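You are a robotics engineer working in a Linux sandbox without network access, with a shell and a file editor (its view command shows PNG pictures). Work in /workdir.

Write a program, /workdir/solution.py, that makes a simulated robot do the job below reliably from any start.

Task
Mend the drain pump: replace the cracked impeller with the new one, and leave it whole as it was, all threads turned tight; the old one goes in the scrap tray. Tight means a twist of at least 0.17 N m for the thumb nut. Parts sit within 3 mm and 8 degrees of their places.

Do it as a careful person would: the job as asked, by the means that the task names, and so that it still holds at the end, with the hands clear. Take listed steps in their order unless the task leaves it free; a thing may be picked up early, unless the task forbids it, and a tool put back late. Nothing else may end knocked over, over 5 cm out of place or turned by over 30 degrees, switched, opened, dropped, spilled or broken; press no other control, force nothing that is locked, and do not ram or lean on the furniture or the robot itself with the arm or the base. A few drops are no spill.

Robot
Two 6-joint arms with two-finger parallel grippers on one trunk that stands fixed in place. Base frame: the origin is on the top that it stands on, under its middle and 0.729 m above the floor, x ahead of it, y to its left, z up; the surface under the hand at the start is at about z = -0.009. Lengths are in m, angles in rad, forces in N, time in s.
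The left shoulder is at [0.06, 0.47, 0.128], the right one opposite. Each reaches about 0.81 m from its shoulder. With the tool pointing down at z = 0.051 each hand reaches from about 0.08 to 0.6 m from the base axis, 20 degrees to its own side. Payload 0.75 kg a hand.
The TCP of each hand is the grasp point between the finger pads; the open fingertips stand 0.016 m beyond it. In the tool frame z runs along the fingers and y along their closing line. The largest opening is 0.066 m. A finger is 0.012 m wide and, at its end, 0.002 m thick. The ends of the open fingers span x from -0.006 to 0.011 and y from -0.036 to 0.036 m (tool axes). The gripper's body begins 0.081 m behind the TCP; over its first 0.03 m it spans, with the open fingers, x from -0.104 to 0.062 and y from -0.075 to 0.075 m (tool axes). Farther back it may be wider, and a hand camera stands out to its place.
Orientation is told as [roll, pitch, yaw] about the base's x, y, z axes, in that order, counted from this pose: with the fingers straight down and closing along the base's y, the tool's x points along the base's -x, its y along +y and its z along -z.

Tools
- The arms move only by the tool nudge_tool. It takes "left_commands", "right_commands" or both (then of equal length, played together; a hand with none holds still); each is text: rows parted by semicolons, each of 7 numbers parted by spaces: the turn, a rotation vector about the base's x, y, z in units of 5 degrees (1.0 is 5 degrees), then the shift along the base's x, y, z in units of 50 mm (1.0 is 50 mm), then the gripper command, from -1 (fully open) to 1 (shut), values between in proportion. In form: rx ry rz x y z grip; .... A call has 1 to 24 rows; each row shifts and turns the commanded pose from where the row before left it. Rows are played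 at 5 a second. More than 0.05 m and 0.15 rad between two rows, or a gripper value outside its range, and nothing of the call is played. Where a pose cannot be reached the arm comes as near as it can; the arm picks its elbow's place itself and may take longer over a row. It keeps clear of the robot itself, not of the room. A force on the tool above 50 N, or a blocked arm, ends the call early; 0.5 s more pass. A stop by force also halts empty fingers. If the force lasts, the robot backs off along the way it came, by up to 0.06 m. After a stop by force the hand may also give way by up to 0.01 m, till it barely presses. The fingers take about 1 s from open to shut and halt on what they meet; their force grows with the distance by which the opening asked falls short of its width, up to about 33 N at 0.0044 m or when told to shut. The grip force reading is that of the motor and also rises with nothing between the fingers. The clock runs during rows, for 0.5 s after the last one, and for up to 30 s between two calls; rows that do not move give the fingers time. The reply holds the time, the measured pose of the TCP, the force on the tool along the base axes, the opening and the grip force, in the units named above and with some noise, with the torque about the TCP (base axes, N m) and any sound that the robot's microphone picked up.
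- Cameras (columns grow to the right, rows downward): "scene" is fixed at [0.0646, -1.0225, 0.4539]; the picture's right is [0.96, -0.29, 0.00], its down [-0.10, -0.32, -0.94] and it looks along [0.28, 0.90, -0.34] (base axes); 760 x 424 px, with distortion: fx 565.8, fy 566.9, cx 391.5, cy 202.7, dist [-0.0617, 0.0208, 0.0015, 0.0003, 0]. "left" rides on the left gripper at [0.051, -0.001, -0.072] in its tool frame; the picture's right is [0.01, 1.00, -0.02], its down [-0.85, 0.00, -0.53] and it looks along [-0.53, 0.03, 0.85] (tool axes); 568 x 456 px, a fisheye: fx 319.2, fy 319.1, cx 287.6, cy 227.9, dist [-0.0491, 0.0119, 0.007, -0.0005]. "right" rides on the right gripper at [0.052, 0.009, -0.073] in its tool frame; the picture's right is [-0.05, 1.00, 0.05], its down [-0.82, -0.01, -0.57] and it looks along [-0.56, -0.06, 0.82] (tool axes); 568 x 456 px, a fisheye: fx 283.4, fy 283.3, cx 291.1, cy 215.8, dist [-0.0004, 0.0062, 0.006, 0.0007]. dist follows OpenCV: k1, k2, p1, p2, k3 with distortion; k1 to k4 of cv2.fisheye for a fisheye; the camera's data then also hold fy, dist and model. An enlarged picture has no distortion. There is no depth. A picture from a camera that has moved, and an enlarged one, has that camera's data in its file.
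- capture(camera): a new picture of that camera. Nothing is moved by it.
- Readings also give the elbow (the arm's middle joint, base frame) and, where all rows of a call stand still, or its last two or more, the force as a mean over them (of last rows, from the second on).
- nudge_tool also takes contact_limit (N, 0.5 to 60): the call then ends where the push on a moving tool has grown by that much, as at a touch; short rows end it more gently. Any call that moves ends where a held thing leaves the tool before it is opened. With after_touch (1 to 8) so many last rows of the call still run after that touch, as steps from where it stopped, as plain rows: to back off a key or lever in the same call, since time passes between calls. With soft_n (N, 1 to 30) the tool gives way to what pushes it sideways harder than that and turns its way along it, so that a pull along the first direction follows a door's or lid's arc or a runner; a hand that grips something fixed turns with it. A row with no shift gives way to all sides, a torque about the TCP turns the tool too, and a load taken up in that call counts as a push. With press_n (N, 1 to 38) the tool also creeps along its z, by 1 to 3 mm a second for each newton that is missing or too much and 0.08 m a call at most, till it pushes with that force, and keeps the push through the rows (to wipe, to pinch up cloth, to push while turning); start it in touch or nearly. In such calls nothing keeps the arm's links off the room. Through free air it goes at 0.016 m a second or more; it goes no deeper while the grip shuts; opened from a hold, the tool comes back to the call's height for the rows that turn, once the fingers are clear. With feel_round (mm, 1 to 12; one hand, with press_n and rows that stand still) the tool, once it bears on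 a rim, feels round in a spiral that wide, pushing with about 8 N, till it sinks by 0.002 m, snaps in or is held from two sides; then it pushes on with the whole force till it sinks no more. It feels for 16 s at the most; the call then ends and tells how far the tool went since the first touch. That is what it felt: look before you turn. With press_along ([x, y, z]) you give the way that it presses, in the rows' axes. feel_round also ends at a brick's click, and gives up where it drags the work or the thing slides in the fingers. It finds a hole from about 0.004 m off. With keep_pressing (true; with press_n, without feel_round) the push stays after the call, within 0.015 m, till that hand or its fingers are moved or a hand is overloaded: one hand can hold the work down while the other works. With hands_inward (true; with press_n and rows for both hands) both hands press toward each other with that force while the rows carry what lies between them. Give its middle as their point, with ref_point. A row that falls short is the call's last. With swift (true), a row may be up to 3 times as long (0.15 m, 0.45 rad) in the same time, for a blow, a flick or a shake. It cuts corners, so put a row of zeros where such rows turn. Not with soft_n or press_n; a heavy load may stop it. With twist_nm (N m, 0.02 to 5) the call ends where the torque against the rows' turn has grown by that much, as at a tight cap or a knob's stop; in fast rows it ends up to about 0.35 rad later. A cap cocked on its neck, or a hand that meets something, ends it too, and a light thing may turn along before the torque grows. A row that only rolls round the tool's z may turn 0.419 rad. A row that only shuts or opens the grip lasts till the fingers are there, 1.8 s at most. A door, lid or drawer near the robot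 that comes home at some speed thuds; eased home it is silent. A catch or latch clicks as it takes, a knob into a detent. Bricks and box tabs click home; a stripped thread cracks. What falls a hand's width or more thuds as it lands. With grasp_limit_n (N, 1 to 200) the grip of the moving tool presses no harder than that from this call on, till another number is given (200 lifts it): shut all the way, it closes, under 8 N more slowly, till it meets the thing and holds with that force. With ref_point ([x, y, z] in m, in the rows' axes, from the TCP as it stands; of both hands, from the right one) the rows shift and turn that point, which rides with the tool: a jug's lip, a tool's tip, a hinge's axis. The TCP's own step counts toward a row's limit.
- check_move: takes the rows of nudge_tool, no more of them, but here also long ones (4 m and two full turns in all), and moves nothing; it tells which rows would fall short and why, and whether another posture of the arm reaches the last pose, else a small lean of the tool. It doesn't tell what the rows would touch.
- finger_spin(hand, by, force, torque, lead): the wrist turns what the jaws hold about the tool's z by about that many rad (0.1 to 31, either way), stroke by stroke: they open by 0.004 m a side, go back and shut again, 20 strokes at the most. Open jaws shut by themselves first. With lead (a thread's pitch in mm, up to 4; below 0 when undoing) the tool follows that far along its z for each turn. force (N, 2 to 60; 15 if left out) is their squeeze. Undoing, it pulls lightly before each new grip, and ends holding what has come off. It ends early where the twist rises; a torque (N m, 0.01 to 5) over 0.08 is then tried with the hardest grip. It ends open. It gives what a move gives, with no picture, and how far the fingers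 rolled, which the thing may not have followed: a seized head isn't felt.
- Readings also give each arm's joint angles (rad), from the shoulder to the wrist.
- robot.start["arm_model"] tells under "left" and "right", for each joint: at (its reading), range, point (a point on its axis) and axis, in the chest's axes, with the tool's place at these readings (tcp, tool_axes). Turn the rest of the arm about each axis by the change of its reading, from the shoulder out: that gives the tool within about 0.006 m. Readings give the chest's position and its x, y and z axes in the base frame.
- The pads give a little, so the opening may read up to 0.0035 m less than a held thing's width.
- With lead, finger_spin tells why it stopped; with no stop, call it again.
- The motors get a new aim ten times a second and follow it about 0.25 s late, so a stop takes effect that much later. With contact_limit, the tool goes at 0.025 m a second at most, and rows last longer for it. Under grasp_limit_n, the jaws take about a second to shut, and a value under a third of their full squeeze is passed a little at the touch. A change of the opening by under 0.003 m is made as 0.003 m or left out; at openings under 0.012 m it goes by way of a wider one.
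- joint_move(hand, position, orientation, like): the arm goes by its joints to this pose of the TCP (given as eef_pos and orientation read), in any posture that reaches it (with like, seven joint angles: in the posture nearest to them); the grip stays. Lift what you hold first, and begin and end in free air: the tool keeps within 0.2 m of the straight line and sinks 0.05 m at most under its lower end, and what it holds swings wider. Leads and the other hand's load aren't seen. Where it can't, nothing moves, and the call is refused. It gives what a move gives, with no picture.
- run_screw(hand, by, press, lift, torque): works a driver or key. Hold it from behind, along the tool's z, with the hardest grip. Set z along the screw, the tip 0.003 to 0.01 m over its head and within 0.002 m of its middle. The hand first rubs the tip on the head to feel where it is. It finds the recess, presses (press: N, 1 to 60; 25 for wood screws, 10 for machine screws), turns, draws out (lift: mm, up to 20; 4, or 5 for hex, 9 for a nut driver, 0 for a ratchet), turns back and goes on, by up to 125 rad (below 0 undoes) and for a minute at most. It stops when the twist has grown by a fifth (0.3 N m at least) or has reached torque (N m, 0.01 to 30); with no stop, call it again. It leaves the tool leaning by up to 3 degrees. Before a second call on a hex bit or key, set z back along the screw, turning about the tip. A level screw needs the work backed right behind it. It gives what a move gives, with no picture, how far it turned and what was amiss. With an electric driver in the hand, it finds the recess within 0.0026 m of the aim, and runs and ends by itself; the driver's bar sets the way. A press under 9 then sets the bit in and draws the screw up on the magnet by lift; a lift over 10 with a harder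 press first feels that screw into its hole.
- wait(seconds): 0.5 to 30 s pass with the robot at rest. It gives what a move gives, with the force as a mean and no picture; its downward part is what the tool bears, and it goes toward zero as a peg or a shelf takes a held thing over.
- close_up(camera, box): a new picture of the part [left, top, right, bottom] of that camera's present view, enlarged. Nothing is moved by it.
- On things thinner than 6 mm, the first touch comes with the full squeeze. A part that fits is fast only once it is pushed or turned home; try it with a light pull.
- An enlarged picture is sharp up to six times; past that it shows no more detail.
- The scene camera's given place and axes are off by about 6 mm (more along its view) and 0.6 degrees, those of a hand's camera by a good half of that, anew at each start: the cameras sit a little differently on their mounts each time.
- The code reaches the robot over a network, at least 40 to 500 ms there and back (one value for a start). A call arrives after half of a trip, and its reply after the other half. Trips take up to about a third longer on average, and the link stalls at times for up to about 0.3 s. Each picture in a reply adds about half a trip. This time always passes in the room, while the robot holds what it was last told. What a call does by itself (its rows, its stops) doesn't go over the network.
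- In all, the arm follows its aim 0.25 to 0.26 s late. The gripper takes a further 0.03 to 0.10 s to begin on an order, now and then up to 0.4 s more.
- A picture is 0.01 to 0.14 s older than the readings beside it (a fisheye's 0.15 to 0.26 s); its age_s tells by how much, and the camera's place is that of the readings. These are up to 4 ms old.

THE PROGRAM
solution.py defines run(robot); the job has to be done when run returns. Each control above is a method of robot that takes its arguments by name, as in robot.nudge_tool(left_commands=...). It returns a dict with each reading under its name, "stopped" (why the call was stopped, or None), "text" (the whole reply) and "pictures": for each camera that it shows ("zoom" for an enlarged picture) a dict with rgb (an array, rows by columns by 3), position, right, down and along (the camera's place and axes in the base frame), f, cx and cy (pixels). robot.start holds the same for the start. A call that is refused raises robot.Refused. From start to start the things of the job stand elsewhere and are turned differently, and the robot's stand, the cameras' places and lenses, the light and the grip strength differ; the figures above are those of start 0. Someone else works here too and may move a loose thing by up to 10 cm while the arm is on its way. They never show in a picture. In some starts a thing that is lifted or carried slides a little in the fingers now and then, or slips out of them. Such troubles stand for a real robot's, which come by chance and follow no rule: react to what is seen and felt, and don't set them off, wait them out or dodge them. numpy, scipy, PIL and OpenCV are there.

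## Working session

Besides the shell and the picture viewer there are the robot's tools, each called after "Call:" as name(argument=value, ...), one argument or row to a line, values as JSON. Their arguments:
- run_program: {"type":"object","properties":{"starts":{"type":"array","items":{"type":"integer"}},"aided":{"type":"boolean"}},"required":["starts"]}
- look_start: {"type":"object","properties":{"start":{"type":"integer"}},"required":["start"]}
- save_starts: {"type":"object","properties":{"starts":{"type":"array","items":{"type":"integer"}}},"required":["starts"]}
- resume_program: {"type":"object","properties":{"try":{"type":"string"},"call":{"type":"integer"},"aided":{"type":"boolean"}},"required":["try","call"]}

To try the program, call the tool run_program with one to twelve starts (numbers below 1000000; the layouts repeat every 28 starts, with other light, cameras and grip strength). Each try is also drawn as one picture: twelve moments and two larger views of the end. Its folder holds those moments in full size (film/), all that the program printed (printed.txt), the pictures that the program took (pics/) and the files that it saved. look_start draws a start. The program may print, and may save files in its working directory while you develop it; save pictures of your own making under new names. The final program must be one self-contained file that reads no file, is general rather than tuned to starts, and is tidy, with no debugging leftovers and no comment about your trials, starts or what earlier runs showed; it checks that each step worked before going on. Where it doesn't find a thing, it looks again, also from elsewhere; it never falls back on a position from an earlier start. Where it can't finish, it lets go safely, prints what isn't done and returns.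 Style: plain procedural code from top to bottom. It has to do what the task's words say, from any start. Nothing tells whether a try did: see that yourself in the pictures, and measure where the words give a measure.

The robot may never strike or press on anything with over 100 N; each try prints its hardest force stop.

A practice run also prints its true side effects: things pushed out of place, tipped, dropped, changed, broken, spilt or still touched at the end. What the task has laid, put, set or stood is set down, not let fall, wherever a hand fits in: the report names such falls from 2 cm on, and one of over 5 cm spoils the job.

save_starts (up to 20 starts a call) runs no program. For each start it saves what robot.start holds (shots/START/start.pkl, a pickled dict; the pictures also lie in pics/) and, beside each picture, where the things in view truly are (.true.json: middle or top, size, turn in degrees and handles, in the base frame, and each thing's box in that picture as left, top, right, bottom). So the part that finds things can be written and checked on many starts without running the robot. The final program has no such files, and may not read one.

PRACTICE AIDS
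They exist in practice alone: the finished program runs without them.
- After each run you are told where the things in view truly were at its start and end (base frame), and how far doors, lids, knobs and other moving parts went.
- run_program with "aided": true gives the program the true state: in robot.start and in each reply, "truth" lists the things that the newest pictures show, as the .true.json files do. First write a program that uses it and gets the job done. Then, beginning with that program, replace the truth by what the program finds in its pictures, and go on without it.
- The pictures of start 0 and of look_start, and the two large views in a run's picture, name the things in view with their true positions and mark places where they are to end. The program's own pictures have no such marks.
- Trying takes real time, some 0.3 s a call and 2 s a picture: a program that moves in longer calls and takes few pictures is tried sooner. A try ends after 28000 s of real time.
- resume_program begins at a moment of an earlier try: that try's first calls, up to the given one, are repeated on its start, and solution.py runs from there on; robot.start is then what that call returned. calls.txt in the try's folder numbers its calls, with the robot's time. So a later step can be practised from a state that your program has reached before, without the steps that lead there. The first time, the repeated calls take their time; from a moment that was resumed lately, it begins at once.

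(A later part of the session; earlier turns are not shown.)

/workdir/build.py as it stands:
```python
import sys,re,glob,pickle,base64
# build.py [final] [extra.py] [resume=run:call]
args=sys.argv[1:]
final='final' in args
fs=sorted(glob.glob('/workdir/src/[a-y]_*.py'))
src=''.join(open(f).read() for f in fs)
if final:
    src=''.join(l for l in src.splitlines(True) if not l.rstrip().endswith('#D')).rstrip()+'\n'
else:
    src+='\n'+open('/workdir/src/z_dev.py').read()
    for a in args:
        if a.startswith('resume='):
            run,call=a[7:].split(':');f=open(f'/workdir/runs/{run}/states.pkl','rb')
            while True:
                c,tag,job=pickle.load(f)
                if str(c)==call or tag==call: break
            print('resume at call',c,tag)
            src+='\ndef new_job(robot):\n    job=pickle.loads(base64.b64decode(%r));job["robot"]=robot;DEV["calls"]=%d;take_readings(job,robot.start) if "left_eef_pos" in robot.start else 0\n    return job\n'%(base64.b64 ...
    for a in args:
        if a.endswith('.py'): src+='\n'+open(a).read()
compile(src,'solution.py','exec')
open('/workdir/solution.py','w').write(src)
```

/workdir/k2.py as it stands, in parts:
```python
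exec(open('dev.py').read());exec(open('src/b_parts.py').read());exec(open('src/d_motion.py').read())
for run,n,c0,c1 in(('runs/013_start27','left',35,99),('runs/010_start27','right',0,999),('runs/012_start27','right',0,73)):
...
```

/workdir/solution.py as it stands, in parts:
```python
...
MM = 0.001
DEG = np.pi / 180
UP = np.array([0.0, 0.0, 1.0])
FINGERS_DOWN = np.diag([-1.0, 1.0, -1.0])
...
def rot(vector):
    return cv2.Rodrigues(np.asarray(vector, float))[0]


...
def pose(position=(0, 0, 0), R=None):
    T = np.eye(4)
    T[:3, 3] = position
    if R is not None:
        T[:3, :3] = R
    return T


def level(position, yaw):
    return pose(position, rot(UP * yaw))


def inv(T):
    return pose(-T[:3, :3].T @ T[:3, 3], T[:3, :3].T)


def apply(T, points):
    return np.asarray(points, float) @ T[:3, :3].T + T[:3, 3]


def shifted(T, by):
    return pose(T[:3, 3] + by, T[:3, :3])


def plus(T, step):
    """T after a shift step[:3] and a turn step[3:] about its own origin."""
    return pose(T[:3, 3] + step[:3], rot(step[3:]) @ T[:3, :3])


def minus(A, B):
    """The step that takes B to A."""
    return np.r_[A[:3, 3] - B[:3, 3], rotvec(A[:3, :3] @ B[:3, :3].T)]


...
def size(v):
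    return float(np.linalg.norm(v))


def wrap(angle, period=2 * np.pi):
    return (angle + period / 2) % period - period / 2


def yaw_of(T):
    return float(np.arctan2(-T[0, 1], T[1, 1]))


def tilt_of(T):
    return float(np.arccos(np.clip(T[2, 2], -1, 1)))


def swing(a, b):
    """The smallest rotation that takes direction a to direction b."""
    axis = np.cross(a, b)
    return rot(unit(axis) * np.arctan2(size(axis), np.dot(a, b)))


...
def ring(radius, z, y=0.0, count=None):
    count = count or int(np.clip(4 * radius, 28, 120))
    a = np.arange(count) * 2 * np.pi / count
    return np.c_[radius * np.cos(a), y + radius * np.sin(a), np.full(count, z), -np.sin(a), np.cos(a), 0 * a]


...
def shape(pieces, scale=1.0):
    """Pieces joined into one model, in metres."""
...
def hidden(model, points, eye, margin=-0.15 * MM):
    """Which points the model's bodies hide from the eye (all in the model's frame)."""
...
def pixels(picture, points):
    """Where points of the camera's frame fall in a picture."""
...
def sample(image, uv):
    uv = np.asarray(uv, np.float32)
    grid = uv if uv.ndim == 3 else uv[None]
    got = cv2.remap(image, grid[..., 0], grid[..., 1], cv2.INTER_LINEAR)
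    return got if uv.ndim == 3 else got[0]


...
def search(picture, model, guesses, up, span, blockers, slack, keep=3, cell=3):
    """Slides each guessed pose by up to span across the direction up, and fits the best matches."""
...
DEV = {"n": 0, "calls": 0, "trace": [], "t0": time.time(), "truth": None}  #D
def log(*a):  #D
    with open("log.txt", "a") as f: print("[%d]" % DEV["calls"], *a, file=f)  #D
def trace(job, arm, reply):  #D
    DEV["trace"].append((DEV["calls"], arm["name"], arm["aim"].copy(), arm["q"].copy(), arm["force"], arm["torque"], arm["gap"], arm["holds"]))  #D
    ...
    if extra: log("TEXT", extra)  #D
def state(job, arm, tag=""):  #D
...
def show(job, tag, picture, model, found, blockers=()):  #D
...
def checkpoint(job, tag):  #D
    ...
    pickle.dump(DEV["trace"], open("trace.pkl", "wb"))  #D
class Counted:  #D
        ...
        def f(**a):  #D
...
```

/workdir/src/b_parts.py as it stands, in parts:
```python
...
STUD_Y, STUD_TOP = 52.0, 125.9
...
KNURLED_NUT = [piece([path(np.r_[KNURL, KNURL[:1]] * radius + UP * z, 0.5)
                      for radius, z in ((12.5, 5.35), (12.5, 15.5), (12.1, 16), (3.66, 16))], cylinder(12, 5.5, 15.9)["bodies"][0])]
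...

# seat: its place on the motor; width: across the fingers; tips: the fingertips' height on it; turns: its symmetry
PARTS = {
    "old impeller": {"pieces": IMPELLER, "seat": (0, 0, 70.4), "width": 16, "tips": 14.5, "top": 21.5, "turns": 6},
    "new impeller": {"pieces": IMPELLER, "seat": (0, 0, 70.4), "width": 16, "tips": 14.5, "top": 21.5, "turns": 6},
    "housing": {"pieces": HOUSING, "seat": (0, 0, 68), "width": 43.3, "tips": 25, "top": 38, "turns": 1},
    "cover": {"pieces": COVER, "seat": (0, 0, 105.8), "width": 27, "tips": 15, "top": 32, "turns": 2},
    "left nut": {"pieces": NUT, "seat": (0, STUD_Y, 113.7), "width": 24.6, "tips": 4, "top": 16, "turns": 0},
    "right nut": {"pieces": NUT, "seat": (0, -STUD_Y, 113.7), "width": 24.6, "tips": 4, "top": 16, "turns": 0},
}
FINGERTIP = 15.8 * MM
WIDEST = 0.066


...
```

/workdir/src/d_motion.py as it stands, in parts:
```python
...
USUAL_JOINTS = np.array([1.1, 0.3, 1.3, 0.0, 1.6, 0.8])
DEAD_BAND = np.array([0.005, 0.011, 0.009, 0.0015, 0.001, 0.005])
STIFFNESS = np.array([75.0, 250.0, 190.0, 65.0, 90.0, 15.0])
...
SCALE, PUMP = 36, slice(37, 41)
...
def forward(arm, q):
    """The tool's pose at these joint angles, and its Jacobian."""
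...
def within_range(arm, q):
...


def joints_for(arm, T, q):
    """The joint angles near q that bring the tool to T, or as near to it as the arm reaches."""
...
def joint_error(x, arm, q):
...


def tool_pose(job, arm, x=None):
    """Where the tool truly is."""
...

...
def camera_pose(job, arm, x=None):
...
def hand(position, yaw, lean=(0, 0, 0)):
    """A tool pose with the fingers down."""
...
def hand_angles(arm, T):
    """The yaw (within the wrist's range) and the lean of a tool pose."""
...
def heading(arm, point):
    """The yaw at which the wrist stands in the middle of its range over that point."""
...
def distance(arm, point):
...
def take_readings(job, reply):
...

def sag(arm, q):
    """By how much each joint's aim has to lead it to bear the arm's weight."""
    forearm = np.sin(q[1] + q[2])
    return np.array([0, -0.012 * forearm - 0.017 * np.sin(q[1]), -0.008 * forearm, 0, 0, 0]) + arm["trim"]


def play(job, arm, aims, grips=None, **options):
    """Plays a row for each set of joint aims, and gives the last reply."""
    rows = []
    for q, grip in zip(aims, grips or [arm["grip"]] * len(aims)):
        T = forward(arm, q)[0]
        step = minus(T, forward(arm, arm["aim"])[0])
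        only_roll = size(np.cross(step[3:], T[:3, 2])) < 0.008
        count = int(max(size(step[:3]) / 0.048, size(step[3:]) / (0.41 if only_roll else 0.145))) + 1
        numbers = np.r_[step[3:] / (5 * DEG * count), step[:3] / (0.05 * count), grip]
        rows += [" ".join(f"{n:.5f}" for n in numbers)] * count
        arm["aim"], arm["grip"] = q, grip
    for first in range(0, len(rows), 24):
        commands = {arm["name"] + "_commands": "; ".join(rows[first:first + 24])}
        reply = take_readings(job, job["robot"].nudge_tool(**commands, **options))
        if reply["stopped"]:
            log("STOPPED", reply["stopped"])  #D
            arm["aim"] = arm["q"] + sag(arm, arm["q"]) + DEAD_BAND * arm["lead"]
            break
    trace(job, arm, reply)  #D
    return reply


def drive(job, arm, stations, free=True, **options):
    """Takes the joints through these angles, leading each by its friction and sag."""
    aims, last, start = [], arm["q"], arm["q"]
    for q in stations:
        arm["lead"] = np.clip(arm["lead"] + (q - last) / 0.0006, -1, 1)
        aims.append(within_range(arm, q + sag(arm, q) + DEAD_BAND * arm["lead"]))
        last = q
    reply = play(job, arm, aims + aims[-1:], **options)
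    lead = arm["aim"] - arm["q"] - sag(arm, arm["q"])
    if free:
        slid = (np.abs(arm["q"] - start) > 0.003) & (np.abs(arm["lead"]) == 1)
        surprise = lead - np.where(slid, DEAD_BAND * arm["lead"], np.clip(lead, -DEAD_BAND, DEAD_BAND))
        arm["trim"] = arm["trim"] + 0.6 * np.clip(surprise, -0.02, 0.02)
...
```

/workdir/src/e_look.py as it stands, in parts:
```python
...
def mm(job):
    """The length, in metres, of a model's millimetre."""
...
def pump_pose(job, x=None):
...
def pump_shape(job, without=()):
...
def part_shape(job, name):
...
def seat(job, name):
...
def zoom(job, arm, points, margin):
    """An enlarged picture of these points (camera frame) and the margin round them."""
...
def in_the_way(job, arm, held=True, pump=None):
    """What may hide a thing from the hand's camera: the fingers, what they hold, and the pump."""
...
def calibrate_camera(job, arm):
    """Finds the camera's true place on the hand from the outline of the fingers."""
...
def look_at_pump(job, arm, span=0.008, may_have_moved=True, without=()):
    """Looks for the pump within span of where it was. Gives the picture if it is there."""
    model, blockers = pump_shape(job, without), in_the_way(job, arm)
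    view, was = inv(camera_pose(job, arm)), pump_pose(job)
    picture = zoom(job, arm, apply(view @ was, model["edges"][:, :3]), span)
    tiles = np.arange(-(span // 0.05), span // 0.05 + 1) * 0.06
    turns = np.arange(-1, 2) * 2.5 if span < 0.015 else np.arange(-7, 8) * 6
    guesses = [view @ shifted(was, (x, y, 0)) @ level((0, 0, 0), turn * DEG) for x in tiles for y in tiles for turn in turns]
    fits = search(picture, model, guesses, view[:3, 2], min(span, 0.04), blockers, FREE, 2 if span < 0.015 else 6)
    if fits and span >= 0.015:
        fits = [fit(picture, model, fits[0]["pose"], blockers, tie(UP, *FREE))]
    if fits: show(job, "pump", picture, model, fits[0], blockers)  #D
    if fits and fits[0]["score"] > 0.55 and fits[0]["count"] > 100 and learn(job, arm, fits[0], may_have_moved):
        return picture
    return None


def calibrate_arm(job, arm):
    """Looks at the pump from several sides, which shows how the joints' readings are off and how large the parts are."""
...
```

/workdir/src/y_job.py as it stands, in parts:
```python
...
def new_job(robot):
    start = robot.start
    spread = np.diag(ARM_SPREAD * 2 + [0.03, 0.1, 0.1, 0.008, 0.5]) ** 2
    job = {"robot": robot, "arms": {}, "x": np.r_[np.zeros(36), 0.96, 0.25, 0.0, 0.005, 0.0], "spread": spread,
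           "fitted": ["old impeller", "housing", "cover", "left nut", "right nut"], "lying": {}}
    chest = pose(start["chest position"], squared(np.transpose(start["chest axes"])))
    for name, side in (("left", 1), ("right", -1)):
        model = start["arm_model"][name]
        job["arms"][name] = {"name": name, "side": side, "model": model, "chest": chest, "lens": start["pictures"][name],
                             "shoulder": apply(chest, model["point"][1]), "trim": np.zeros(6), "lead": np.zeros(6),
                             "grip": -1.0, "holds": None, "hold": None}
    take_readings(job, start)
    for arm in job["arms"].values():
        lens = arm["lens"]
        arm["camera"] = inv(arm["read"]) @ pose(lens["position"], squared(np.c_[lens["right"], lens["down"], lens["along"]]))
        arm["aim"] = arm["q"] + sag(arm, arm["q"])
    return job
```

View /workdir/v/a.jpg

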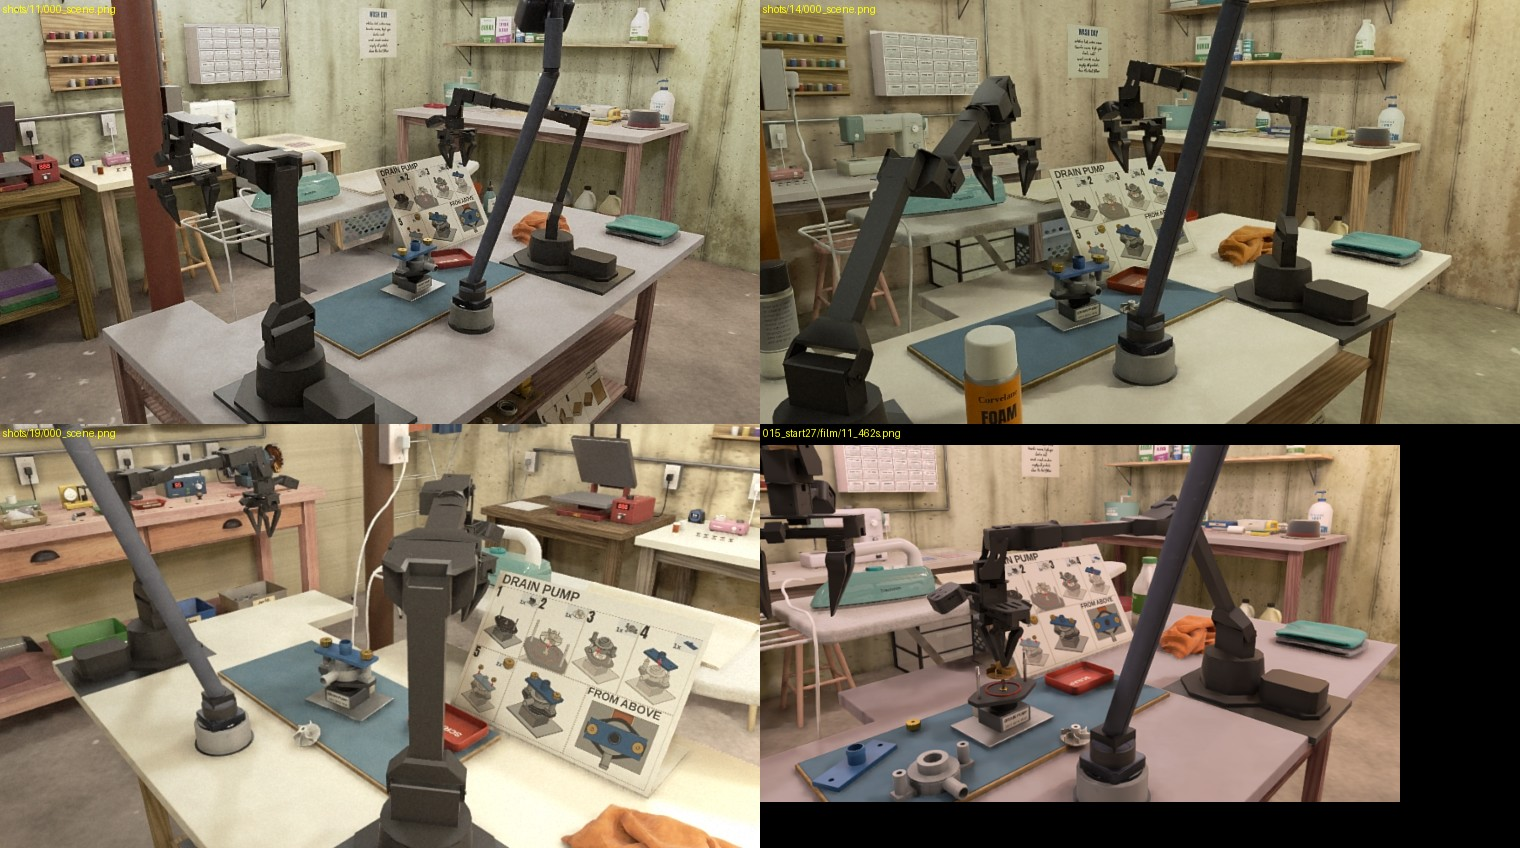

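```bash
cd /workdir && git add -A src build.py >/dev/null 2>&1; git commit -qm "disassembly works" >/dev/null 2>&1; python3 - <<'EOF'
s=open('src/d_motion.py').read()
a=s.index('def sag(arm, q):')
new='''def sag(arm, q):
    """By how much each joint's aim has to lead it to bear the arm's weight."""
    forearm = np.sin(q[1] + q[2])
    return np.array([0, -0.013 * forearm - 0.019 * np.sin(q[1]), -0.012 * forearm, 0, 0.002, 0]) + arm["trim"]


def note_lead(arm):
    """Where each joint's aim stands in the band of its friction, from -1 to 1."""
    arm["lead"] = np.clip((arm["aim"] - arm["q"] - sag(arm, arm["q"])) / DEAD_BAND, -1, 1)


def play(job, arm, aims, grips=None, **options):
    """Plays a row for each set of joint aims. False if the twist asked for in the options ended it early."""
    rows = []
    for q, grip in zip(aims, grips or [arm["grip"]] * len(aims)):
        T = forward(arm, q)[0]
        step = minus(T, forward(arm, arm["aim"])[0])
        only_roll = size(np.cross(step[3:], T[:3, 2])) < 0.008
        count = int(max(size(step[:3]) / 0.048, size(step[3:]) / (0.41 if only_roll else 0.145))) + 1
        numbers = np.r_[step[3:] / (5 * DEG * count), step[:3] / (0.05 * count), grip]
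        rows += [" ".join(f"{n:.5f}" for n in numbers)] * count
        arm["aim"], arm["grip"] = q, grip
    for first in range(0, len(rows), 24):
        commands = {arm["name"] + "_commands": "; ".join(rows[first:first + 24])}
        reply = take_readings(job, job["robot"].nudge_tool(**commands, **options))
        if reply["stopped"]:
            log("STOPPED", reply["stopped"])  #D
            arm["aim"] = arm["q"] + sag(arm, arm["q"])
            note_lead(arm)
            if options and "twist" in reply["stopped"]:
                return False
            raise InterruptedError(reply["stopped"])
    trace(job, arm, reply)  #D
    if arm["holds"] and arm["gap"] < 0.3 * PARTS[arm["holds"]]["width"] * MM:
        raise InterruptedError(f"the {arm['holds']} slipped out of the fingers")
    return True


def glide(job, arm, goals, pace=0.03):
    """Moves the tool through free air in straight lines between true poses, by about pace metres a row."""
    now, last, lead = tool_pose(job, arm), arm["q"], arm["lead"]
    q = last + joint_error(job["x"], arm, last)
    aims = []
    for goal in goals:
        (yaw0, lean0), (yaw1, lean1) = hand_angles(arm, now), hand_angles(arm, goal)
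        shift = goal[:3, 3] - now[:3, 3]
        count = int(max(size(shift) / pace, np.hypot(yaw1 - yaw0, size(lean1 - lean0)) / 0.09)) + 2
        for share in (1 - np.cos(np.pi * np.arange(1, count + 1) / count)) / 2:
            q = joints_for(arm, hand(now[:3, 3] + share * shift, yaw0 + share * (yaw1 - yaw0), lean0 + share * (lean1 - lean0)), q)
            station = q - joint_error(job["x"], arm, q - joint_error(job["x"], arm, q))
            lead, last = np.clip(lead + (station - last) / 0.003, -1, 1), station
            aims.append(within_range(arm, station + sag(arm, station) + 0.8 * DEAD_BAND * lead))
        now = goal
    play(job, arm, aims + aims[-1:])
    found = arm["aim"] - arm["q"] - sag(arm, arm["q"])
    log("    glide", arm["name"], "miss", (minus(tool_pose(job, arm), now)[:3] * 1000).round(1), "lead", lead.round(1), (found * 1000).round(0), "trim", (arm["trim"] * 1000).round(0))  #D
    arm["trim"] = arm["trim"] + 0.3 * np.clip(found - DEAD_BAND * lead, -0.012, 0.012)
    note_lead(arm)


def miss_of(job, arm, goal, tip):
    """The shift and turn that would take the point tip beyond the TCP to where goal has it."""
    return minus(goal @ pose(UP * tip), tool_pose(job, arm) @ pose(UP * tip))


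def inch(job, arm, miss, tip, allowed):
    """Makes one short move of the point tip beyond the TCP, sparing the joints that stick as far as is allowed."""
    now, J = forward(arm, arm["q"] + joint_error(job["x"], arm, arm["q"]))
    J = np.r_[J[:3] + np.cross(J[3:].T, now[:3, 2] * tip).T, J[3:]] / allowed[:, None]
    choices = []
    for pick in range(16):
        used = np.array([pick & 1, pick & 2, pick & 4, 1, 1, pick & 8]) > 0
        step = np.zeros(6)
        step[used] = np.linalg.lstsq(J[:, used], miss / allowed, rcond=None)[0]
        left = np.abs(miss / allowed - J @ step).max()
        choices.append((max(left - 0.7, 0) * 20 + left + 0.3 * np.sum((J * JITTER)[:, used] ** 2), step))
    step = min(choices, key=lambda c: c[0])[1]
    lead = np.where(np.abs(step) > 0.0004, np.sign(step), np.clip(arm["lead"], -0.6, 0.6))
    start, slack = arm["q"], 0.85 * DEAD_BAND * (lead - arm["lead"])
    count = int(size(miss[:3]) / (3 * MM)) + 1
    play(job, arm, [within_range(arm, arm["aim"] + slack + step * min(k / count, 1)) for k in range(1, count + 2)])
    slid = arm["q"] - start
    arm["lead"] = np.where(np.abs(slid) > 0.0025, np.sign(slid), np.clip(arm["lead"] + (step + slack - slid) / DEAD_BAND, -1, 1))


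def settle(job, arm, goal, tip=FINGERTIP, across=0.4 * MM, height=1.5 * MM, turn=0.5 * DEG):
    """Brings the point tip beyond the TCP to where goal has it."""
    allowed = np.array([across, across, height, 0.7 * DEG, 0.7 * DEG, turn])
    for _ in range(8):
        miss = miss_of(job, arm, goal, tip)
        log("    settle", (miss * 1000).round(1))  #D
        if (np.abs(miss) < allowed).all():
            break
        inch(job, arm, miss, tip, allowed)


def creep(job, arm, goal, tip=FINGERTIP, stride=8 * MM, force=5.0, steer=True):
    """Goes straight up or down to goal in short strides, till force resists. Gives the way that is left."""
    allowed = np.array([0.5 * MM, 0.5 * MM, 0.8 * MM, 0.7 * DEG, 0.7 * DEG, 1.0 * DEG])
    miss = miss_of(job, arm, goal, tip)
    way, behind, drag = np.sign(miss[2]), 0.0, 3.0
    while way * miss[2] > 0.8 * MM:
        before = way * miss[2]
        asked = min(stride, max(0.7 * before, min(before, 2.5 * MM)))
        inch(job, arm, np.r_[miss[:2] * steer, way * asked, miss[3:5], miss[5] * steer], tip, allowed)
        miss = miss_of(job, arm, goal, tip)
        behind = max(behind + asked - before + way * miss[2], 0)
        resistance = -way * arm["force"][2]
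        log("    creep", (miss * 1000).round(1), "behind %.1f" % (behind * 1000), "F", arm["force"])  #D
        if behind < 1.2 * MM:
            drag = np.clip(resistance, 2, 6)
        elif behind > 2 * MM and resistance > drag + force or behind > (8 + force / 2) * MM:
            break
    return way * miss[2]


def grip_for(gap):
    return float(np.clip(1 - 2 * gap / WIDEST, -1, 1))


def set_fingers(job, arm, gap):
    if abs(grip_for(gap) - arm["grip"]) > 0.02:
        play(job, arm, [arm["aim"]] * 2, [grip_for(gap)] * 2)


def ease(job, arm, gap=None):
    """Stops pushing and lets the arm hang where it is; then opens the fingers to gap."""
    aim = arm["q"] + sag(arm, arm["q"]) + DEAD_BAND * (0, -0.4, 0, 0, 0, 0)
    arm["holds"] = arm["holds"] if gap is None else None
    play(job, arm, [aim] * 3, [arm["grip"]] * 2 + [arm["grip"] if gap is None else grip_for(gap)])
    note_lead(arm)


def push(job, arm, newtons):
    """Bears straight down on what the hand touches."""
    torques = -newtons * forward(arm, arm["q"] + joint_error(job["x"], arm, arm["q"]))[1][2]
    lead = torques / STIFFNESS + DEAD_BAND * np.clip(torques / 0.5, -0.5, 0.5)
    play(job, arm, [within_range(arm, arm["q"] + sag(arm, arm["q"]) + lead)] * 3)
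    note_lead(arm)
    state(job, arm, "push %g" % newtons)  #D


def wrist_angle(arm):
    return arm["side"] * arm["aim"][5]


def roll(job, arm, to, rise=0.0, pace=0.4, **options):
    """Rolls the wrist to the angle to (anticlockwise from above), round the axis of a nut between the pads."""
    first, turn = arm["aim"], to - wrist_angle(arm)
    start, J = forward(arm, first)
    count = int(abs(turn) / pace) + 1
    aims = []
    for share in np.arange(1, count + 1) / count:
        orbit = apply(start @ level((NUT_AXIS, 0, 0), -turn * share), (-NUT_AXIS, 0, 0)) - start[:3, 3]
        wrist = np.linalg.solve(J[:2, 3:5], orbit[:2])
        aims.append(first + np.r_[0, rise * share / J[2, 1], 0, wrist, arm["side"] * turn * share])
    whole = play(job, arm, aims + aims[-1:] * 2, **options)
    note_lead(arm)
    state(job, arm, "roll %.2f" % (arm["side"] * arm["q"][5]))  #D
    return whole

'''
s=s[:a]+new
s=s.replace('DEAD_BAND = np.array([0.005, 0.011, 0.009, 0.0015, 0.001, 0.005])','DEAD_BAND = np.array([0.005, 0.0115, 0.01, 0.0015, 0.001, 0.006])\nJITTER = np.array([0.0012, 0.002, 0.003, 0.001, 0.001, 0.002])')
open('src/d_motion.py','w').write(s)

s=open('src/b_parts.py').read()
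s=s.replace('''FINGERTIP = 15.8 * MM
WIDEST = 0.066
''','''
# The hand, in the tool's frame.
FINGERTIP = 15.8 * MM
PAD_MIDDLE = 3.0 * MM
NUT_AXIS = 2.0 * MM
WIDEST = 0.066
WRIST_END = 2.85
''')
s=s.replace('''# seat: its place on the motor; width: across the fingers; tips: the fingertips' height on it; turns: its symmetry''','''# seat: its place on the motor; pin: how far the shaft or stud reaches up from there; width: across the fingers;
# tips: the fingertips' height on it; turns: its symmetry''')
s=s.replace('70.4), "width"','70.4), "pin": 19, "width"').replace('(0, 0, 68), "width"','(0, 0, 68), "pin": 58, "width"').replace('105.8), "width"','105.8), "pin": 20.1, "width"').replace('113.7), "width"','113.7), "pin": 12.2, "width"')
open('src/b_parts.py','w').write(s)

s=open('src/e_look.py').read()
s=s.replace('fits[0]["count"] > 100 and','fits[0]["count"] > (100 if may_have_moved else 50) and')
open('src/e_look.py','w').write(s.rstrip()+'\n\n')
EOF
cat > src/f_find.py <<'EOF'

# ---------------------------------------------------------------- finding loose things and free places

LOOSE = (0.01, 0.008, 10 * DEG, 10 * DEG)
HELD = (3 * MM, 3 * MM, 4 * DEG, 4 * DEG)
BOARD = 0.011
TWINS = {"old impeller": "new impeller", "new impeller": "old impeller", "left nut": "right nut", "right nut": "left nut"}


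def travel(job, arm, goal):
    """Goes to goal at a height at which the fingers, and what they hold, clear the pump."""
    now = tool_pose(job, arm)
    hang = max(FINGERTIP, arm["hold"][2, 3] if arm["holds"] else 0)
    top = max([STUD_TOP] + [PARTS[name]["seat"][2] + PARTS[name]["top"] for name in job["fitted"]])
    height = pump_pose(job)[2, 3] + top * mm(job) + hang + 0.018
    if size(goal[:2, 3] - now[:2, 3]) < 0.012 and size(minus(goal, now)[3:]) < 0.15:
        height = 0
    glide(job, arm, [shifted(T, UP * (height - T[2, 3])) for T in (now, goal) if T[2, 3] < height - 0.003] + [goal])


def rest(job, arm):
    goal = hand((0.2, 0.3 * arm["side"], 0.29), -0.7 * arm["side"])
    if size(minus(goal, tool_pose(job, arm))[:3]) > 0.03:
        travel(job, arm, goal)


def take_turn(job, name):
    """The arm of that name, with the other one out of its way."""
    rest(job, job["arms"]["left" if name == "right" else "right"])
    return job["arms"][name]


def overlook(job, arm, spot, reach):
    """A picture from high above of what lies within reach of a spot on the table."""
    yaw = heading(arm, spot)
    x, y = np.clip(spot[:2] - 0.05 * rot(UP * yaw)[:2, 0], (0.12, -0.3), (0.33, 0.3))
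    travel(job, arm, hand((x, arm["side"] * max(arm["side"] * y, 0.02), 0.28), yaw))
    if not arm["holds"]:
        set_fingers(job, arm, WIDEST)
    return zoom(job, arm, apply(inv(camera_pose(job, arm)), spot + ring(reach, 0, count=12)[:, :3]), 0)


def see_pump(job, arm, without=()):
    """Brings the pump's place up to date; a pump that is far from where it was interrupts the step."""
    was = pump_pose(job)
    if not (look_at_pump(job, arm, without=without) or look_at_pump(job, arm, 0.035, without=without)):
        raise InterruptedError("the pump is not to be seen in its place")
    if size(minus(pump_pose(job), was) * [1, 1, 1, 0.05, 0.05, 0.05]) > 0.012:
        raise InterruptedError("the pump has moved")


def find_pump(job, arm):
    for x, y in ((0, 0.03), (-0.06, 0.1), (0.06, 0.1)):
        overlook(job, arm, pump_pose(job)[:3, 3] + (x, y * arm["side"], 0), 0.1)
        if look_at_pump(job, arm) or look_at_pump(job, arm, 0.11):
            return
    raise RuntimeError("the pump cannot be found standing upright")


def turned(T, name, span, step):
    """T turned about its own axis by up to span each way, as far as its symmetry tells turns apart."""
    turns = PARTS[name]["turns"] if name in PARTS else 2
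    span = min(span, np.pi / turns) if turns else 0
    count = int(np.ceil(span / step))
    return [T @ level((0, 0, 0), angle) for angle in np.linspace(-span, span, 2 * count + 1)]


def radius_of(model):
    return float(np.linalg.norm(model["edges"][:, :2], axis=1).max())


def match(job, arm, name, guesses, span, turn, slack, picture=None):
    """The best fit of a thing within span and turn of the guessed poses; "at" is its pose in the base frame."""
    model, view = part_shape(job, name), inv(camera_pose(job, arm))
    blockers, up = in_the_way(job, arm, arm["holds"] != name, pump_shape(job, [name])), view[:3, 2]
    picture = picture or zoom(job, arm, apply(view @ guesses[0], model["edges"][:, :3]), span)
    radius = radius_of(model) * picture["f"] / max((view @ guesses[0])[2, 3], 0.03)
    cell = int(np.clip(radius / 22, 2, 6))
    starts = [view @ T for guess in guesses for T in turned(guess, name, turn, 1.8 * cell / radius)]
    fits = search(picture, model, starts, up, span, blockers, slack, 3 + len(guesses) // 2, cell)
    if fits and "nut" in name and radius > 90:
        model = shape(KNURLED_NUT, job["x"][SCALE])
        starts = [fits[0]["pose"] @ level((0, 0, 0), angle * DEG) for angle in range(0, 360, 3)]
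        fits = search(picture, model, starts, up, 1.2 * MM, blockers, slack)
    if not fits:
        return {"score": 0.0, "at": guesses[0], "picture": picture}
    starts = [pose(fits[0]["pose"][:3, 3] * far, fits[0]["pose"][:3, :3]) for far in (0.97, 0.985, 1, 1.015, 1.03)]
    best = max(fits[:1] + search(picture, model, starts, up, 1 * MM, blockers, slack, 5, 2), key=lambda f: f["score"])
    show(job, name, picture, model, best, blockers)  #D
    share = min(best["count"] / (0.2 * len(model["edges"])), 1)
    return dict(best, at=inv(view) @ best["pose"], score=best["score"] * share, picture=picture)


def tint(colours):
    logs = np.log(np.asarray(colours, float) + 10)
    return logs - logs.mean(axis=-1, keepdims=True)


def is_twin(job, name, found):
    """Whether a match is the other part of the same shape: the other nut by its place, an impeller by its colour."""
    other = TWINS.get(name)
    if "impeller" in name:
        hub = pixels(found["picture"], apply(found["pose"], ring(5.7, 21)[:, :3] * mm(job)))
        seen = np.median(tint(sample(found["picture"]["rgb"], hub)), axis=0)
        own = job["tints"].setdefault(name, seen)
        if other in job["tints"] and size(seen - job["tints"][other]) < size(seen - own) - 0.1:
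            return True
    return other in job["lying"] and size(found["at"][:2, 3] - job["lying"][other][:2, 3]) < 0.012


def locate(job, arm, name, T, span=0.012):
    """Looks whether a loose thing lies within span of T, flat or aslant, and notes how it lies."""
    found = match(job, arm, name, [T], span, 8 * DEG, LOOSE)
    if found["score"] < 0.7:
        flat = level(np.r_[T[:2, 3], pump_pose(job)[2, 3]], yaw_of(T))
        slants = [plus(flat, np.r_[-UP * 0.003, axis]) for axis in ring(0.38, 0, count=8)[:, :3]] * (name != "tray")
        again = match(job, arm, name, [flat, shifted(flat, -UP * BOARD)] + slants, span, 30 * DEG, LOOSE, found["picture"])
        found = max(found, again, key=lambda f: f["score"])
    log("   locate", name, "%.2f" % found["score"], found["at"][:3, 3].round(4), "yaw %.1f tilt %.1f" % (yaw_of(found["at"]) / DEG, tilt_of(found["at"]) / DEG))  #D
    if found["score"] < 0.55 or is_twin(job, name, found):
        return False
    job["lying"][name] = found["at"] if tilt_of(found["at"]) > 3 * DEG else level(found["at"][:3, 3], yaw_of(found["at"]))
    return True


def hunt(job, arm, name, last):
    """Searches the table for a loose thing, first round the pose last and then farther off."""
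    model, z = part_shape(job, name), pump_pose(job)[2, 3]
    spots = [np.array([x, y * arm["side"], z]) for x in (0.08, 0.22, 0.36) for y in (0.0, 0.15, 0.3)]
    for spot in [np.r_[last[:2, 3], z]] + sorted(spots, key=lambda s: size(s - last[:3, 3])):
        picture = overlook(job, arm, spot, 0.12 + radius_of(model))
        view, blockers = inv(camera_pose(job, arm)), in_the_way(job, arm, pump=pump_shape(job))
        radius = radius_of(model) * picture["f"] / apply(view, spot)[2]
        tiles = [level(spot + (x, y, 0), yaw_of(last)) for x in (-0.09, -0.03, 0.03, 0.09) for y in (-0.09, -0.03, 0.03, 0.09)]
        cell = 2 if radius < 40 else 3
        starts = [view @ T for tile in tiles for T in turned(tile, name, np.pi, 2.5 * cell / radius)]
        tried = []
        for found in search(picture, model, starts, view[:3, 2], 0.035, blockers, LOOSE, 24, cell):
            T = inv(view) @ found["pose"]
            if found["score"] > 0.25 and len(tried) < 4 and all(size(T[:3, 3] - other) > 0.012 for other in tried):
                show(job, "hunt " + name, picture, model, found, blockers)  #D
                tried.append(T[:3, 3])
                if locate(job, arm, name, T):
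                    return
    raise RuntimeError(f"the {name} cannot be found lying upright")


def see_hold(job, arm):
    """Measures how the held part sits in the fingers."""
    name, tool = arm["holds"], tool_pose(job, arm)
    found = match(job, arm, name, [tool @ arm["hold"]], 5 * MM, 3 * DEG, HELD)
    if found["score"] < 0.65:
        pads = tool @ pose(UP * 0.011)
        slid = [pads @ pose(UP * down * MM, rot((0, angle * DEG, 0))) @ inv(pads) @ tool @ arm["hold"]
                for down in (0, 4) for angle in (0, -7, 7, -14, 14, -22, 22)]
        found = max(found, match(job, arm, name, slid, 8 * MM, 9 * DEG, HELD), key=lambda f: f["score"])
    if found["score"] < 0.5:
        raise InterruptedError(f"the {name} is not to be seen in the fingers")
    log("   hold", name, (minus(inv(tool) @ found["at"], arm["hold"]) * 1000).round(1))  #D
    arm["hold"] = inv(tool) @ found["at"]


def see_seated(job, arm, name, height=0.0):
    """The pose, counted from its seat, of a part that is about height above it. None if it is not there."""
    guesses = [shifted(seat(job, name), UP * (height + more * MM)) for more in (0, -2, 2, 4)]
    found = match(job, arm, name, guesses, 4 * MM, 30 * DEG if "impeller" in name else 2 * DEG, HELD)
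    T = inv(seat(job, name)) @ found["at"]
    log("   seated", name, "%.2f" % found["score"], (T[:3, 3] * 1000).round(2), "yaw %.1f tilt %.1f" % (yaw_of(T) / DEG, tilt_of(T) / DEG))  #D
    return T if found["score"] > 0.5 and size(T[:2, 3]) < 3 * MM and not is_twin(job, name, found) else None


def obstacles(job, name):
    """Points on the mast, the pump and the loose things, but for the one named."""
    points = [ring(0.04 if z < 0.09 else 0.025, z, count=16)[:, :3] for z in np.arange(0, 0.3, 0.02)]
    points.append(apply(pump_pose(job), pump_shape(job, [name])["edges"][::2, :3]))
    points += [apply(T, part_shape(job, other)["edges"][::2, :3]) for other, T in job["lying"].items() if other != name]
    return np.vstack(points)


def clearance(points, tool, gap):
    """How far the fingers, the camera and the gripper's body stay from these points."""
    own, half = apply(inv(tool), points) / MM, gap / 2 / MM
    boxes = [(-8, 12, half + 9, -2, 15.8), (-15, 16, half + 19, -24, -2), (-30, 24, half + 42, -81, -24),
             (25, 80, 28, -100, -52), (-104, 62, 75, -200, -81)]
    outside = [np.maximum(np.maximum((x0, -y, z0) - own, own - (x1, y, z1)), 0) for x0, x1, y, z0, z1 in boxes]
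    return float(np.linalg.norm(outside, axis=2).min()) * MM


def grasp_pose(job, name, T, yaw, lean=0.0):
    """The tool's pose that has the part at T between the pads, the fingers pointing outward by lean."""
    tips = apply(T, UP * (PARTS[name]["tips"] * mm(job) + 0.004 * abs(lean)))
    R = swing(UP, T[:3, 2]) @ rot(UP * yaw) @ rot((0, -lean, 0)) @ FINGERS_DOWN
    return pose(tips, R) @ pose((-NUT_AXIS if "nut" in name else -PAD_MIDDLE, 0, -FINGERTIP))


def open_round(job, name):
    return min(PARTS[name]["width"] * mm(job) + 0.012, WIDEST)


def way_to_hold(job, arm, name, T):
    """The yaw and lean with which the hand best takes a part at T, so that it also reaches the part's seat."""
    points, home = obstacles(job, name), seat(job, name)
    least = float(np.clip((distance(arm, home[:3, 3]) - 0.5) / 0.25, 0, 0.4)) * ("nut" not in name)
    if name in ("cover", "housing"):
        usual, turns = heading(arm, home[:3, 3]) + wrap(yaw_of(T) - yaw_of(home)), (0, -0.2, 0.2, -0.4, 0.4)
    elif name in job["fitted"]:
        usual, turns = yaw_of(home) - arm["side"] * 80 * DEG, (0,)
    else:
        usual, turns = heading(arm, T[:3, 3]), np.arange(-9, 10) * 0.3
    ways = []
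    for turn in turns:
        for lean in (least, max(least, 0.15), max(least, 0.3)):
            room = clearance(points, grasp_pose(job, name, T, usual + turn, lean), open_round(job, name))
            ways.append((min(room / MM, 12) - abs(turn) - 8 * lean, usual + turn, lean, room))
    log("   way", name, np.round(max(ways), 3), "usual %.2f" % usual)  #D
    return max(ways)[1:]


def free_place(job, arm, name, wish):
    """A pose for a part on bare board, as near to wish (in the pump's frame) as there is room for it and the hand."""
    pump, cell = pump_pose(job), 0.004
    middle = apply(pump, (0, 0.17 * arm["side"], 0))
    picture = overlook(job, arm, middle, 0.17)
    steps = np.arange(-45, 46) * cell
    grid = middle + np.stack(np.meshgrid(steps, steps, [0], indexing="ij"), axis=-1).reshape(-1, 3)
    points = apply(inv(camera_pose(job, arm)), grid)
    uv = pixels(picture, points)
    seen = ((uv > 0) & (uv < np.array(picture["rgb"].shape[1::-1]) - 1)).all(axis=1)
    for model, T in in_the_way(job, arm, pump=pump_shape(job)):
        seen &= ~hidden(model, apply(inv(T), points), inv(T)[:3, 3], 1 * MM)
    colours = sample(cv2.blur(picture["rgb"], (5, 5)), uv).astype(float)
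    board = np.median(colours[seen & (np.abs(apply(inv(pump), grid)[:, :2]) < (0.1, 0.2)).all(axis=1)], axis=0)
    light = colours.sum(axis=1) / board.sum()
    bare = seen & (np.linalg.norm(tint(colours) - tint(board), axis=1) < 0.17) & (light > 0.45) & (light < 1.4)
    bare = np.pad(bare.reshape(len(steps), -1)[1:-1, 1:-1], 1).astype(np.uint8)
    room = cv2.distanceTransform(bare, cv2.DIST_L2, 5) * cell
    cv2.imwrite("d%04d_bare.jpg" % DEV["calls"], cv2.resize(np.hstack([colours.reshape(91, 91, 3), colours.reshape(91, 91, 3) * bare[..., None]])[::-1, ::-1, ::-1], None, fx=3, fy=3))  #D
    outline, others = part_shape(job, name)["edges"][::4, :3], obstacles(job, name)
    ranked = []
    for spot in grid[room.ravel() > 0.02][::3]:
        cells = np.clip(np.round((apply(level(spot - middle, yaw_of(pump)), outline)) / cell).astype(int) + 45, 0, 90)
        spare = min(room[cells[:, 0], cells[:, 1]].min(), 0.016)
        if spare > 0:
            ranked.append((size(spot - apply(pump, wish)) - 4 * spare, level(spot, yaw_of(pump))))
    yaw, lean, _ = way_to_hold(job, arm, name, seat(job, name))
    for _, T in sorted(ranked, key=lambda r: r[0]):
        if clearance(others, grasp_pose(job, name, T, yaw, lean), open_round(job, name)) > 0.012:
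            log("   place", name, apply(inv(pump), T[:3, 3]).round(3))  #D
            return T, yaw
    raise RuntimeError(f"there is no free place for the {name}")

EOF
cat > src/g_handle.py <<'EOF'

# ---------------------------------------------------------------- handling parts

def shut_on(job, arm, name, T):
    """Shuts the fingers on the part that lies at T."""
    set_fingers(job, arm, 0)
    state(job, arm, "shut")  #D
    if abs(arm["gap"] + 1.5 * MM - PARTS[name]["width"] * mm(job)) > 3.5 * MM:
        ease(job, arm, open_round(job, name))
        raise InterruptedError(f"the fingers missed the {name}")
    arm["holds"], arm["hold"] = name, inv(tool_pose(job, arm)) @ T


def over(job, name, grasp, gap):
    """The grasp drawn back along the fingers till their tips are gap above the part."""
    return grasp @ pose(-UP * ((PARTS[name]["top"] - PARTS[name]["tips"]) * mm(job) + gap))


def reach_down(job, arm, name, grasp):
    """Lowers the open fingers round a part."""
    settle(job, arm, shifted(grasp, UP * min(tool_pose(job, arm)[2, 3] - grasp[2, 3], 0.03)), across=1.5 * MM, height=5 * MM, turn=0.1)
    if creep(job, arm, grasp, stride=0.01) > 2.5 * MM:
        raise InterruptedError(f"the fingers met something above the {name}")
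    settle(job, arm, grasp, across=1 * MM, height=1.3 * MM, turn=0.1)


def back_off(job, arm):
    glide(job, arm, [shifted(tool_pose(job, arm), UP * 0.035)], pace=0.012)


def holding_at(arm, T, yaw):
    """The tool's pose that has the held part at T, turned as near to yaw as the part's symmetry allows."""
    turns = PARTS[arm["holds"]]["turns"]
    turn = wrap(yaw - hand_angles(arm, T @ inv(arm["hold"]))[0])
    return T @ level((0, 0, 0), turn - wrap(turn, 2 * np.pi / turns) if turns else turn) @ inv(arm["hold"])


def pick_up(job, arm, name):
    for _ in range(5):
        T = job["lying"][name]
        yaw, lean, room = way_to_hold(job, arm, name, T)
        travel(job, arm, shifted(grasp_pose(job, name, T, yaw, lean), UP * 0.035))
        set_fingers(job, arm, open_round(job, name))
        if not locate(job, arm, name, T):
            hunt(job, arm, name, T)
        elif size(minus(job["lying"][name], T)[:3]) < 0.008 and T[:3, 2] @ job["lying"][name][:3, 2] > 0.998:
            reach_down(job, arm, name, grasp_pose(job, name, job["lying"][name], yaw, lean))
            shut_on(job, arm, name, job["lying"][name])
            del job["lying"][name]
            glide(job, arm, [shifted(tool_pose(job, arm), UP * 0.02)], pace=0.008)
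            see_hold(job, arm)
            return
    raise InterruptedError(f"the {name} does not lie still")


def set_down(job, arm, T, yaw):
    name = arm["holds"]
    travel(job, arm, holding_at(arm, shifted(T, UP * 0.035), yaw))
    see_hold(job, arm)
    goal, foot = holding_at(arm, T, yaw), arm["hold"][2, 3]
    glide(job, arm, [shifted(goal, UP * 0.025)])
    if creep(job, arm, shifted(goal, UP * 2 * MM), foot, 0.01) < 1 * MM:
        creep(job, arm, shifted(goal, -UP * 0.02), foot, 2.5 * MM, 3, steer=False)
    job["lying"][name] = tool_pose(job, arm) @ arm["hold"]
    log("   set down", (minus(job["lying"][name], T)[:3] * 1000).round(1))  #D
    ease(job, arm, open_round(job, name))
    back_off(job, arm)
    if not locate(job, arm, name, job["lying"][name]):
        hunt(job, arm, name, job["lying"][name])


def draw_off(job, arm):
    """Lifts the held part off its shaft or studs, and makes sure that the pump stays behind."""
    name, start = arm["holds"], tool_pose(job, arm)
    ease(job, arm)
    clear = shifted(start, UP * (PARTS[name]["pin"] * mm(job) + 0.004 - (inv(seat(job, name)) @ start @ arm["hold"])[2, 3]))
    if creep(job, arm, clear, stride=6 * MM, force=18, steer=False) > 1 * MM:
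        creep(job, arm, start, stride=4 * MM, steer=False)
        ease(job, arm, open_round(job, name))
        raise InterruptedError(f"the {name} does not come off")
    job["fitted"].remove(name)
    see_hold(job, arm)


def take_off(job, arm, name):
    yaw, lean, _ = way_to_hold(job, arm, name, seat(job, name))
    set_fingers(job, arm, open_round(job, name))
    travel(job, arm, shifted(grasp_pose(job, name, seat(job, name), yaw, lean), UP * 0.035))
    see_pump(job, arm)
    seated = see_seated(job, arm, name)
    if seated is None:
        raise InterruptedError(f"the {name} is not to be seen on the pump")
    T = seat(job, name) @ level(seated[:3, 3], yaw_of(seated))
    reach_down(job, arm, name, grasp_pose(job, name, T, yaw, lean))
    if "nut" in name:
        unscrew(job, arm, name, seated[2, 3])
    else:
        shut_on(job, arm, name, T)
    draw_off(job, arm)


def put_on(job, arm):
    """Lowers the held part over its shaft or studs, down to its seat or, a nut, to the thread."""
    name = arm["holds"]
    pin = PARTS[name]["pin"] * mm(job)
    yaw = yaw_of(pump_pose(job)) - arm["side"] * 80 * DEG
    aside = rot(UP * heading(arm, pump_pose(job)[:3, 3])) @ (0.0, -0.05 * arm["side"], 0)
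    if name in ("cover", "housing"):
        travel(job, arm, holding_at(arm, shifted(seat(job, name), aside + UP * (pin + 0.03)), yaw))
        see_pump(job, arm)
    travel(job, arm, holding_at(arm, shifted(seat(job, name), UP * (pin + 0.014)), yaw))
    for x, y in ((0, 0), (0, 0), (1, 0), (-1, 0), (0, 1), (0, -1)):
        if name not in ("cover", "housing"):
            see_pump(job, arm)
        else:
            look_at_pump(job, arm, may_have_moved=False)
        see_hold(job, arm)
        goal, foot = holding_at(arm, shifted(seat(job, name), (x * MM, y * MM, 0)), yaw), arm["hold"][2, 3]
        if size(miss_of(job, arm, goal, foot)[3:]) > 0.05:
            glide(job, arm, [shifted(goal, UP * (pin + 0.014))])
        creep(job, arm, shifted(goal, UP * (pin + 4 * MM)), foot)
        settle(job, arm, shifted(goal, UP * (pin + 3 * MM)), foot, height=2 * MM, turn=(0.5 if name in ("cover", "housing") else 2) * DEG)
        if creep(job, arm, shifted(goal, UP * (pin - 5 * MM)), foot, 3 * MM, steer=False) < 2 * MM:
            break
        ease(job, arm)
        creep(job, arm, shifted(goal, UP * (pin + 8 * MM)), foot, steer=False)
    else:
        raise InterruptedError(f"the {name} does not go on")
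    if "nut" in name:
        creep(job, arm, goal, foot, 2 * MM, 3, steer=False)
    else:
        creep(job, arm, shifted(goal, UP * 2 * MM), foot, 6 * MM, 20, steer=False)
        creep(job, arm, shifted(goal, -UP * 6 * MM), foot, 2.5 * MM, 15, steer=False)
        push(job, arm, 25)
    log("   put on", name, (miss_of(job, arm, goal, foot) * 1000).round(1))  #D
    job["fitted"].append(name)
    ease(job, arm, open_round(job, name))

EOF
cat > src/h_nuts.py <<'EOF'

# ---------------------------------------------------------------- the thumb nuts

PITCH = 1.0 * MM
TIGHT = 0.29


def regrip_nut(job, arm, name, height, wrist):
    """Rolls the open hand back, looks how high the nut stands on its stud, and takes it again. Gives that height."""
    roll(job, arm, wrist)
    see_pump(job, arm, [name])
    seated = see_seated(job, arm, name, height)
    if seated is None:
        raise InterruptedError(f"the {name} is not to be seen on its stud")
    T = shifted(seat(job, name), UP * seated[2, 3])
    settle(job, arm, grasp_pose(job, name, T, hand_angles(arm, tool_pose(job, arm))[0]), 0.012, 0.8 * MM, 1.3 * MM, 0.2)
    shut_on(job, arm, name, T)
    return seated[2, 3]


def unscrew(job, arm, name, height):
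    """Undoes the nut between the open fingers till it rises no more, and ends holding it."""
    stroke = PITCH * WRIST_END / np.pi
    ease(job, arm)
    for count in range(14):
        before, height = height, regrip_nut(job, arm, name, height, -WRIST_END)
        if count and height > 4 * MM and height - before < 0.45 * stroke:
            roll(job, arm, 0)
            return
        if height < 0.5 * MM:
            push(job, arm, 12)
            roll(job, arm, wrist_angle(arm) + 0.6, pace=0.08)
            ease(job, arm)
        roll(job, arm, WRIST_END, stroke)
        ease(job, arm, open_round(job, name))
    raise RuntimeError(f"the {name} does not come undone")


def screw_down(job, arm, name):
    """Runs the nut between the open fingers down its thread and turns it tight, bearing on it to keep the pump still."""
    stroke, height, frictions = PITCH * WRIST_END / np.pi, 4 * MM, []
    for _ in range(16):
        height = regrip_nut(job, arm, name, height, WRIST_END)
        near = height < stroke + 0.6 * MM
        push(job, arm, 12 if near else 2)
        if not roll(job, arm, -WRIST_END, -stroke, 0.12 if near else 0.4, twist_nm=0.12 if near else 0.2) and near:
            break
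        frictions.append(arm["torque"][2])
        ease(job, arm, open_round(job, name))
    else:
        raise RuntimeError(f"the {name} does not run down its thread")
    ease(job, arm, open_round(job, name))
    regrip_nut(job, arm, name, 0, 0.5)
    push(job, arm, 15)
    friction = np.median(frictions) if frictions else 0.1
    log("   friction", np.round(frictions, 2))  #D
    for _ in range(25):
        roll(job, arm, wrist_angle(arm) - 0.05)
        if arm["torque"][2] - friction > TIGHT:
            break
    ease(job, arm, open_round(job, name))
    see_pump(job, arm, [name])
    see_seated(job, arm, name)

EOF
python3 - <<'EOF'
s=open('/workdir/src/y_job.py').read()
s=s.replace('"lying": {}}','"lying": {}, "tints": {}}')
s+='''

def survey(job):
    """Calibrates both arms on the pump, and finds the new impeller and the tray."""
    left, right = job["arms"]["left"], job["arms"]["right"]
    calibrate_camera(job, left)
    calibrate_camera(job, right)
    for x, y, yaw in ((0.22, -0.12, 0.3), (0.16, -0.06, 0.8), (0.3, -0.1, 1.3)):
        glide(job, right, [hand((x, y, 0.3), yaw, (0.15, 0.35, 0))])
        if look_at_pump(job, right, 0.11):
            break
    else:
        raise RuntimeError("the pump cannot be found")
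    calibrate_arm(job, right)
    hunt(job, right, "new impeller", pump_pose(job) @ pose((-0.07, -0.14, 0)))
    hunt(job, right, "tray", pump_pose(job) @ pose((0.04, -0.22, 0)))
    calibrate_arm(job, take_turn(job, "left"))


def lay_aside(job, arm, name, wish):
    T, yaw = free_place(job, arm, name, wish)
    take_off(job, arm, name)
    set_down(job, arm, T, yaw)


def scrap(job, arm, name):
    take_off(job, arm, name)
    overlook(job, arm, job["lying"]["tray"][:3, 3], 0.1)
    if not locate(job, arm, "tray", job["lying"]["tray"]):
        hunt(job, arm, "tray", job["lying"]["tray"])
    tray = job["lying"]["tray"]
    yaw = np.pi / 2 + wrap(yaw_of(tray), np.pi)
    set_down(job, arm, level(np.r_[tray[:2, 3] - (0.008, 0), pump_pose(job)[2, 3] + 0.004], 0), yaw)


def refit(job, arm, name):
    pick_up(job, arm, name)
    put_on(job, arm)
    if "nut" in name:
        screw_down(job, arm, name)
    back_off(job, arm)
    see_pump(job, arm, [name])
    see_seated(job, arm, name)


STEPS = [(lay_aside, "left", "left nut", (0.1, 0.14, 0)), (lay_aside, "right", "right nut", (0.09, -0.1, 0)),
         (lay_aside, "left", "cover", (0.04, 0.21, 0)), (lay_aside, "left", "housing", (-0.05, 0.2, 0)),
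         (scrap, "right", "old impeller"), (refit, "right", "new impeller"), (refit, "left", "housing"),
         (refit, "left", "cover"), (refit, "left", "left nut"), (refit, "right", "right nut")]


def run(robot):
    robot = Counted(robot)  #D
    job = new_job(robot)
    if "done" not in job:
        survey(job)
        job["done"] = 0
    for step, side, *what in STEPS[job["done"]:]:
        checkpoint(job, "s%d" % job["done"])  #D
        step(job, take_turn(job, side), *what)
        job["done"] += 1
    checkpoint(job, "end")  #D
    for arm in job["arms"].values():
        rest(job, arm)
'''
open('/workdir/src/y_job.py','w').write(s)
EOF
grep -h "twist" runs/*/log.txt runs/*/printed.txt | cut -c1-300 | head -3; python3 build.py && python3 -m pyflakes solution.py 2>&1 | head
```

```text
python3.13: No module named pyflakes
```

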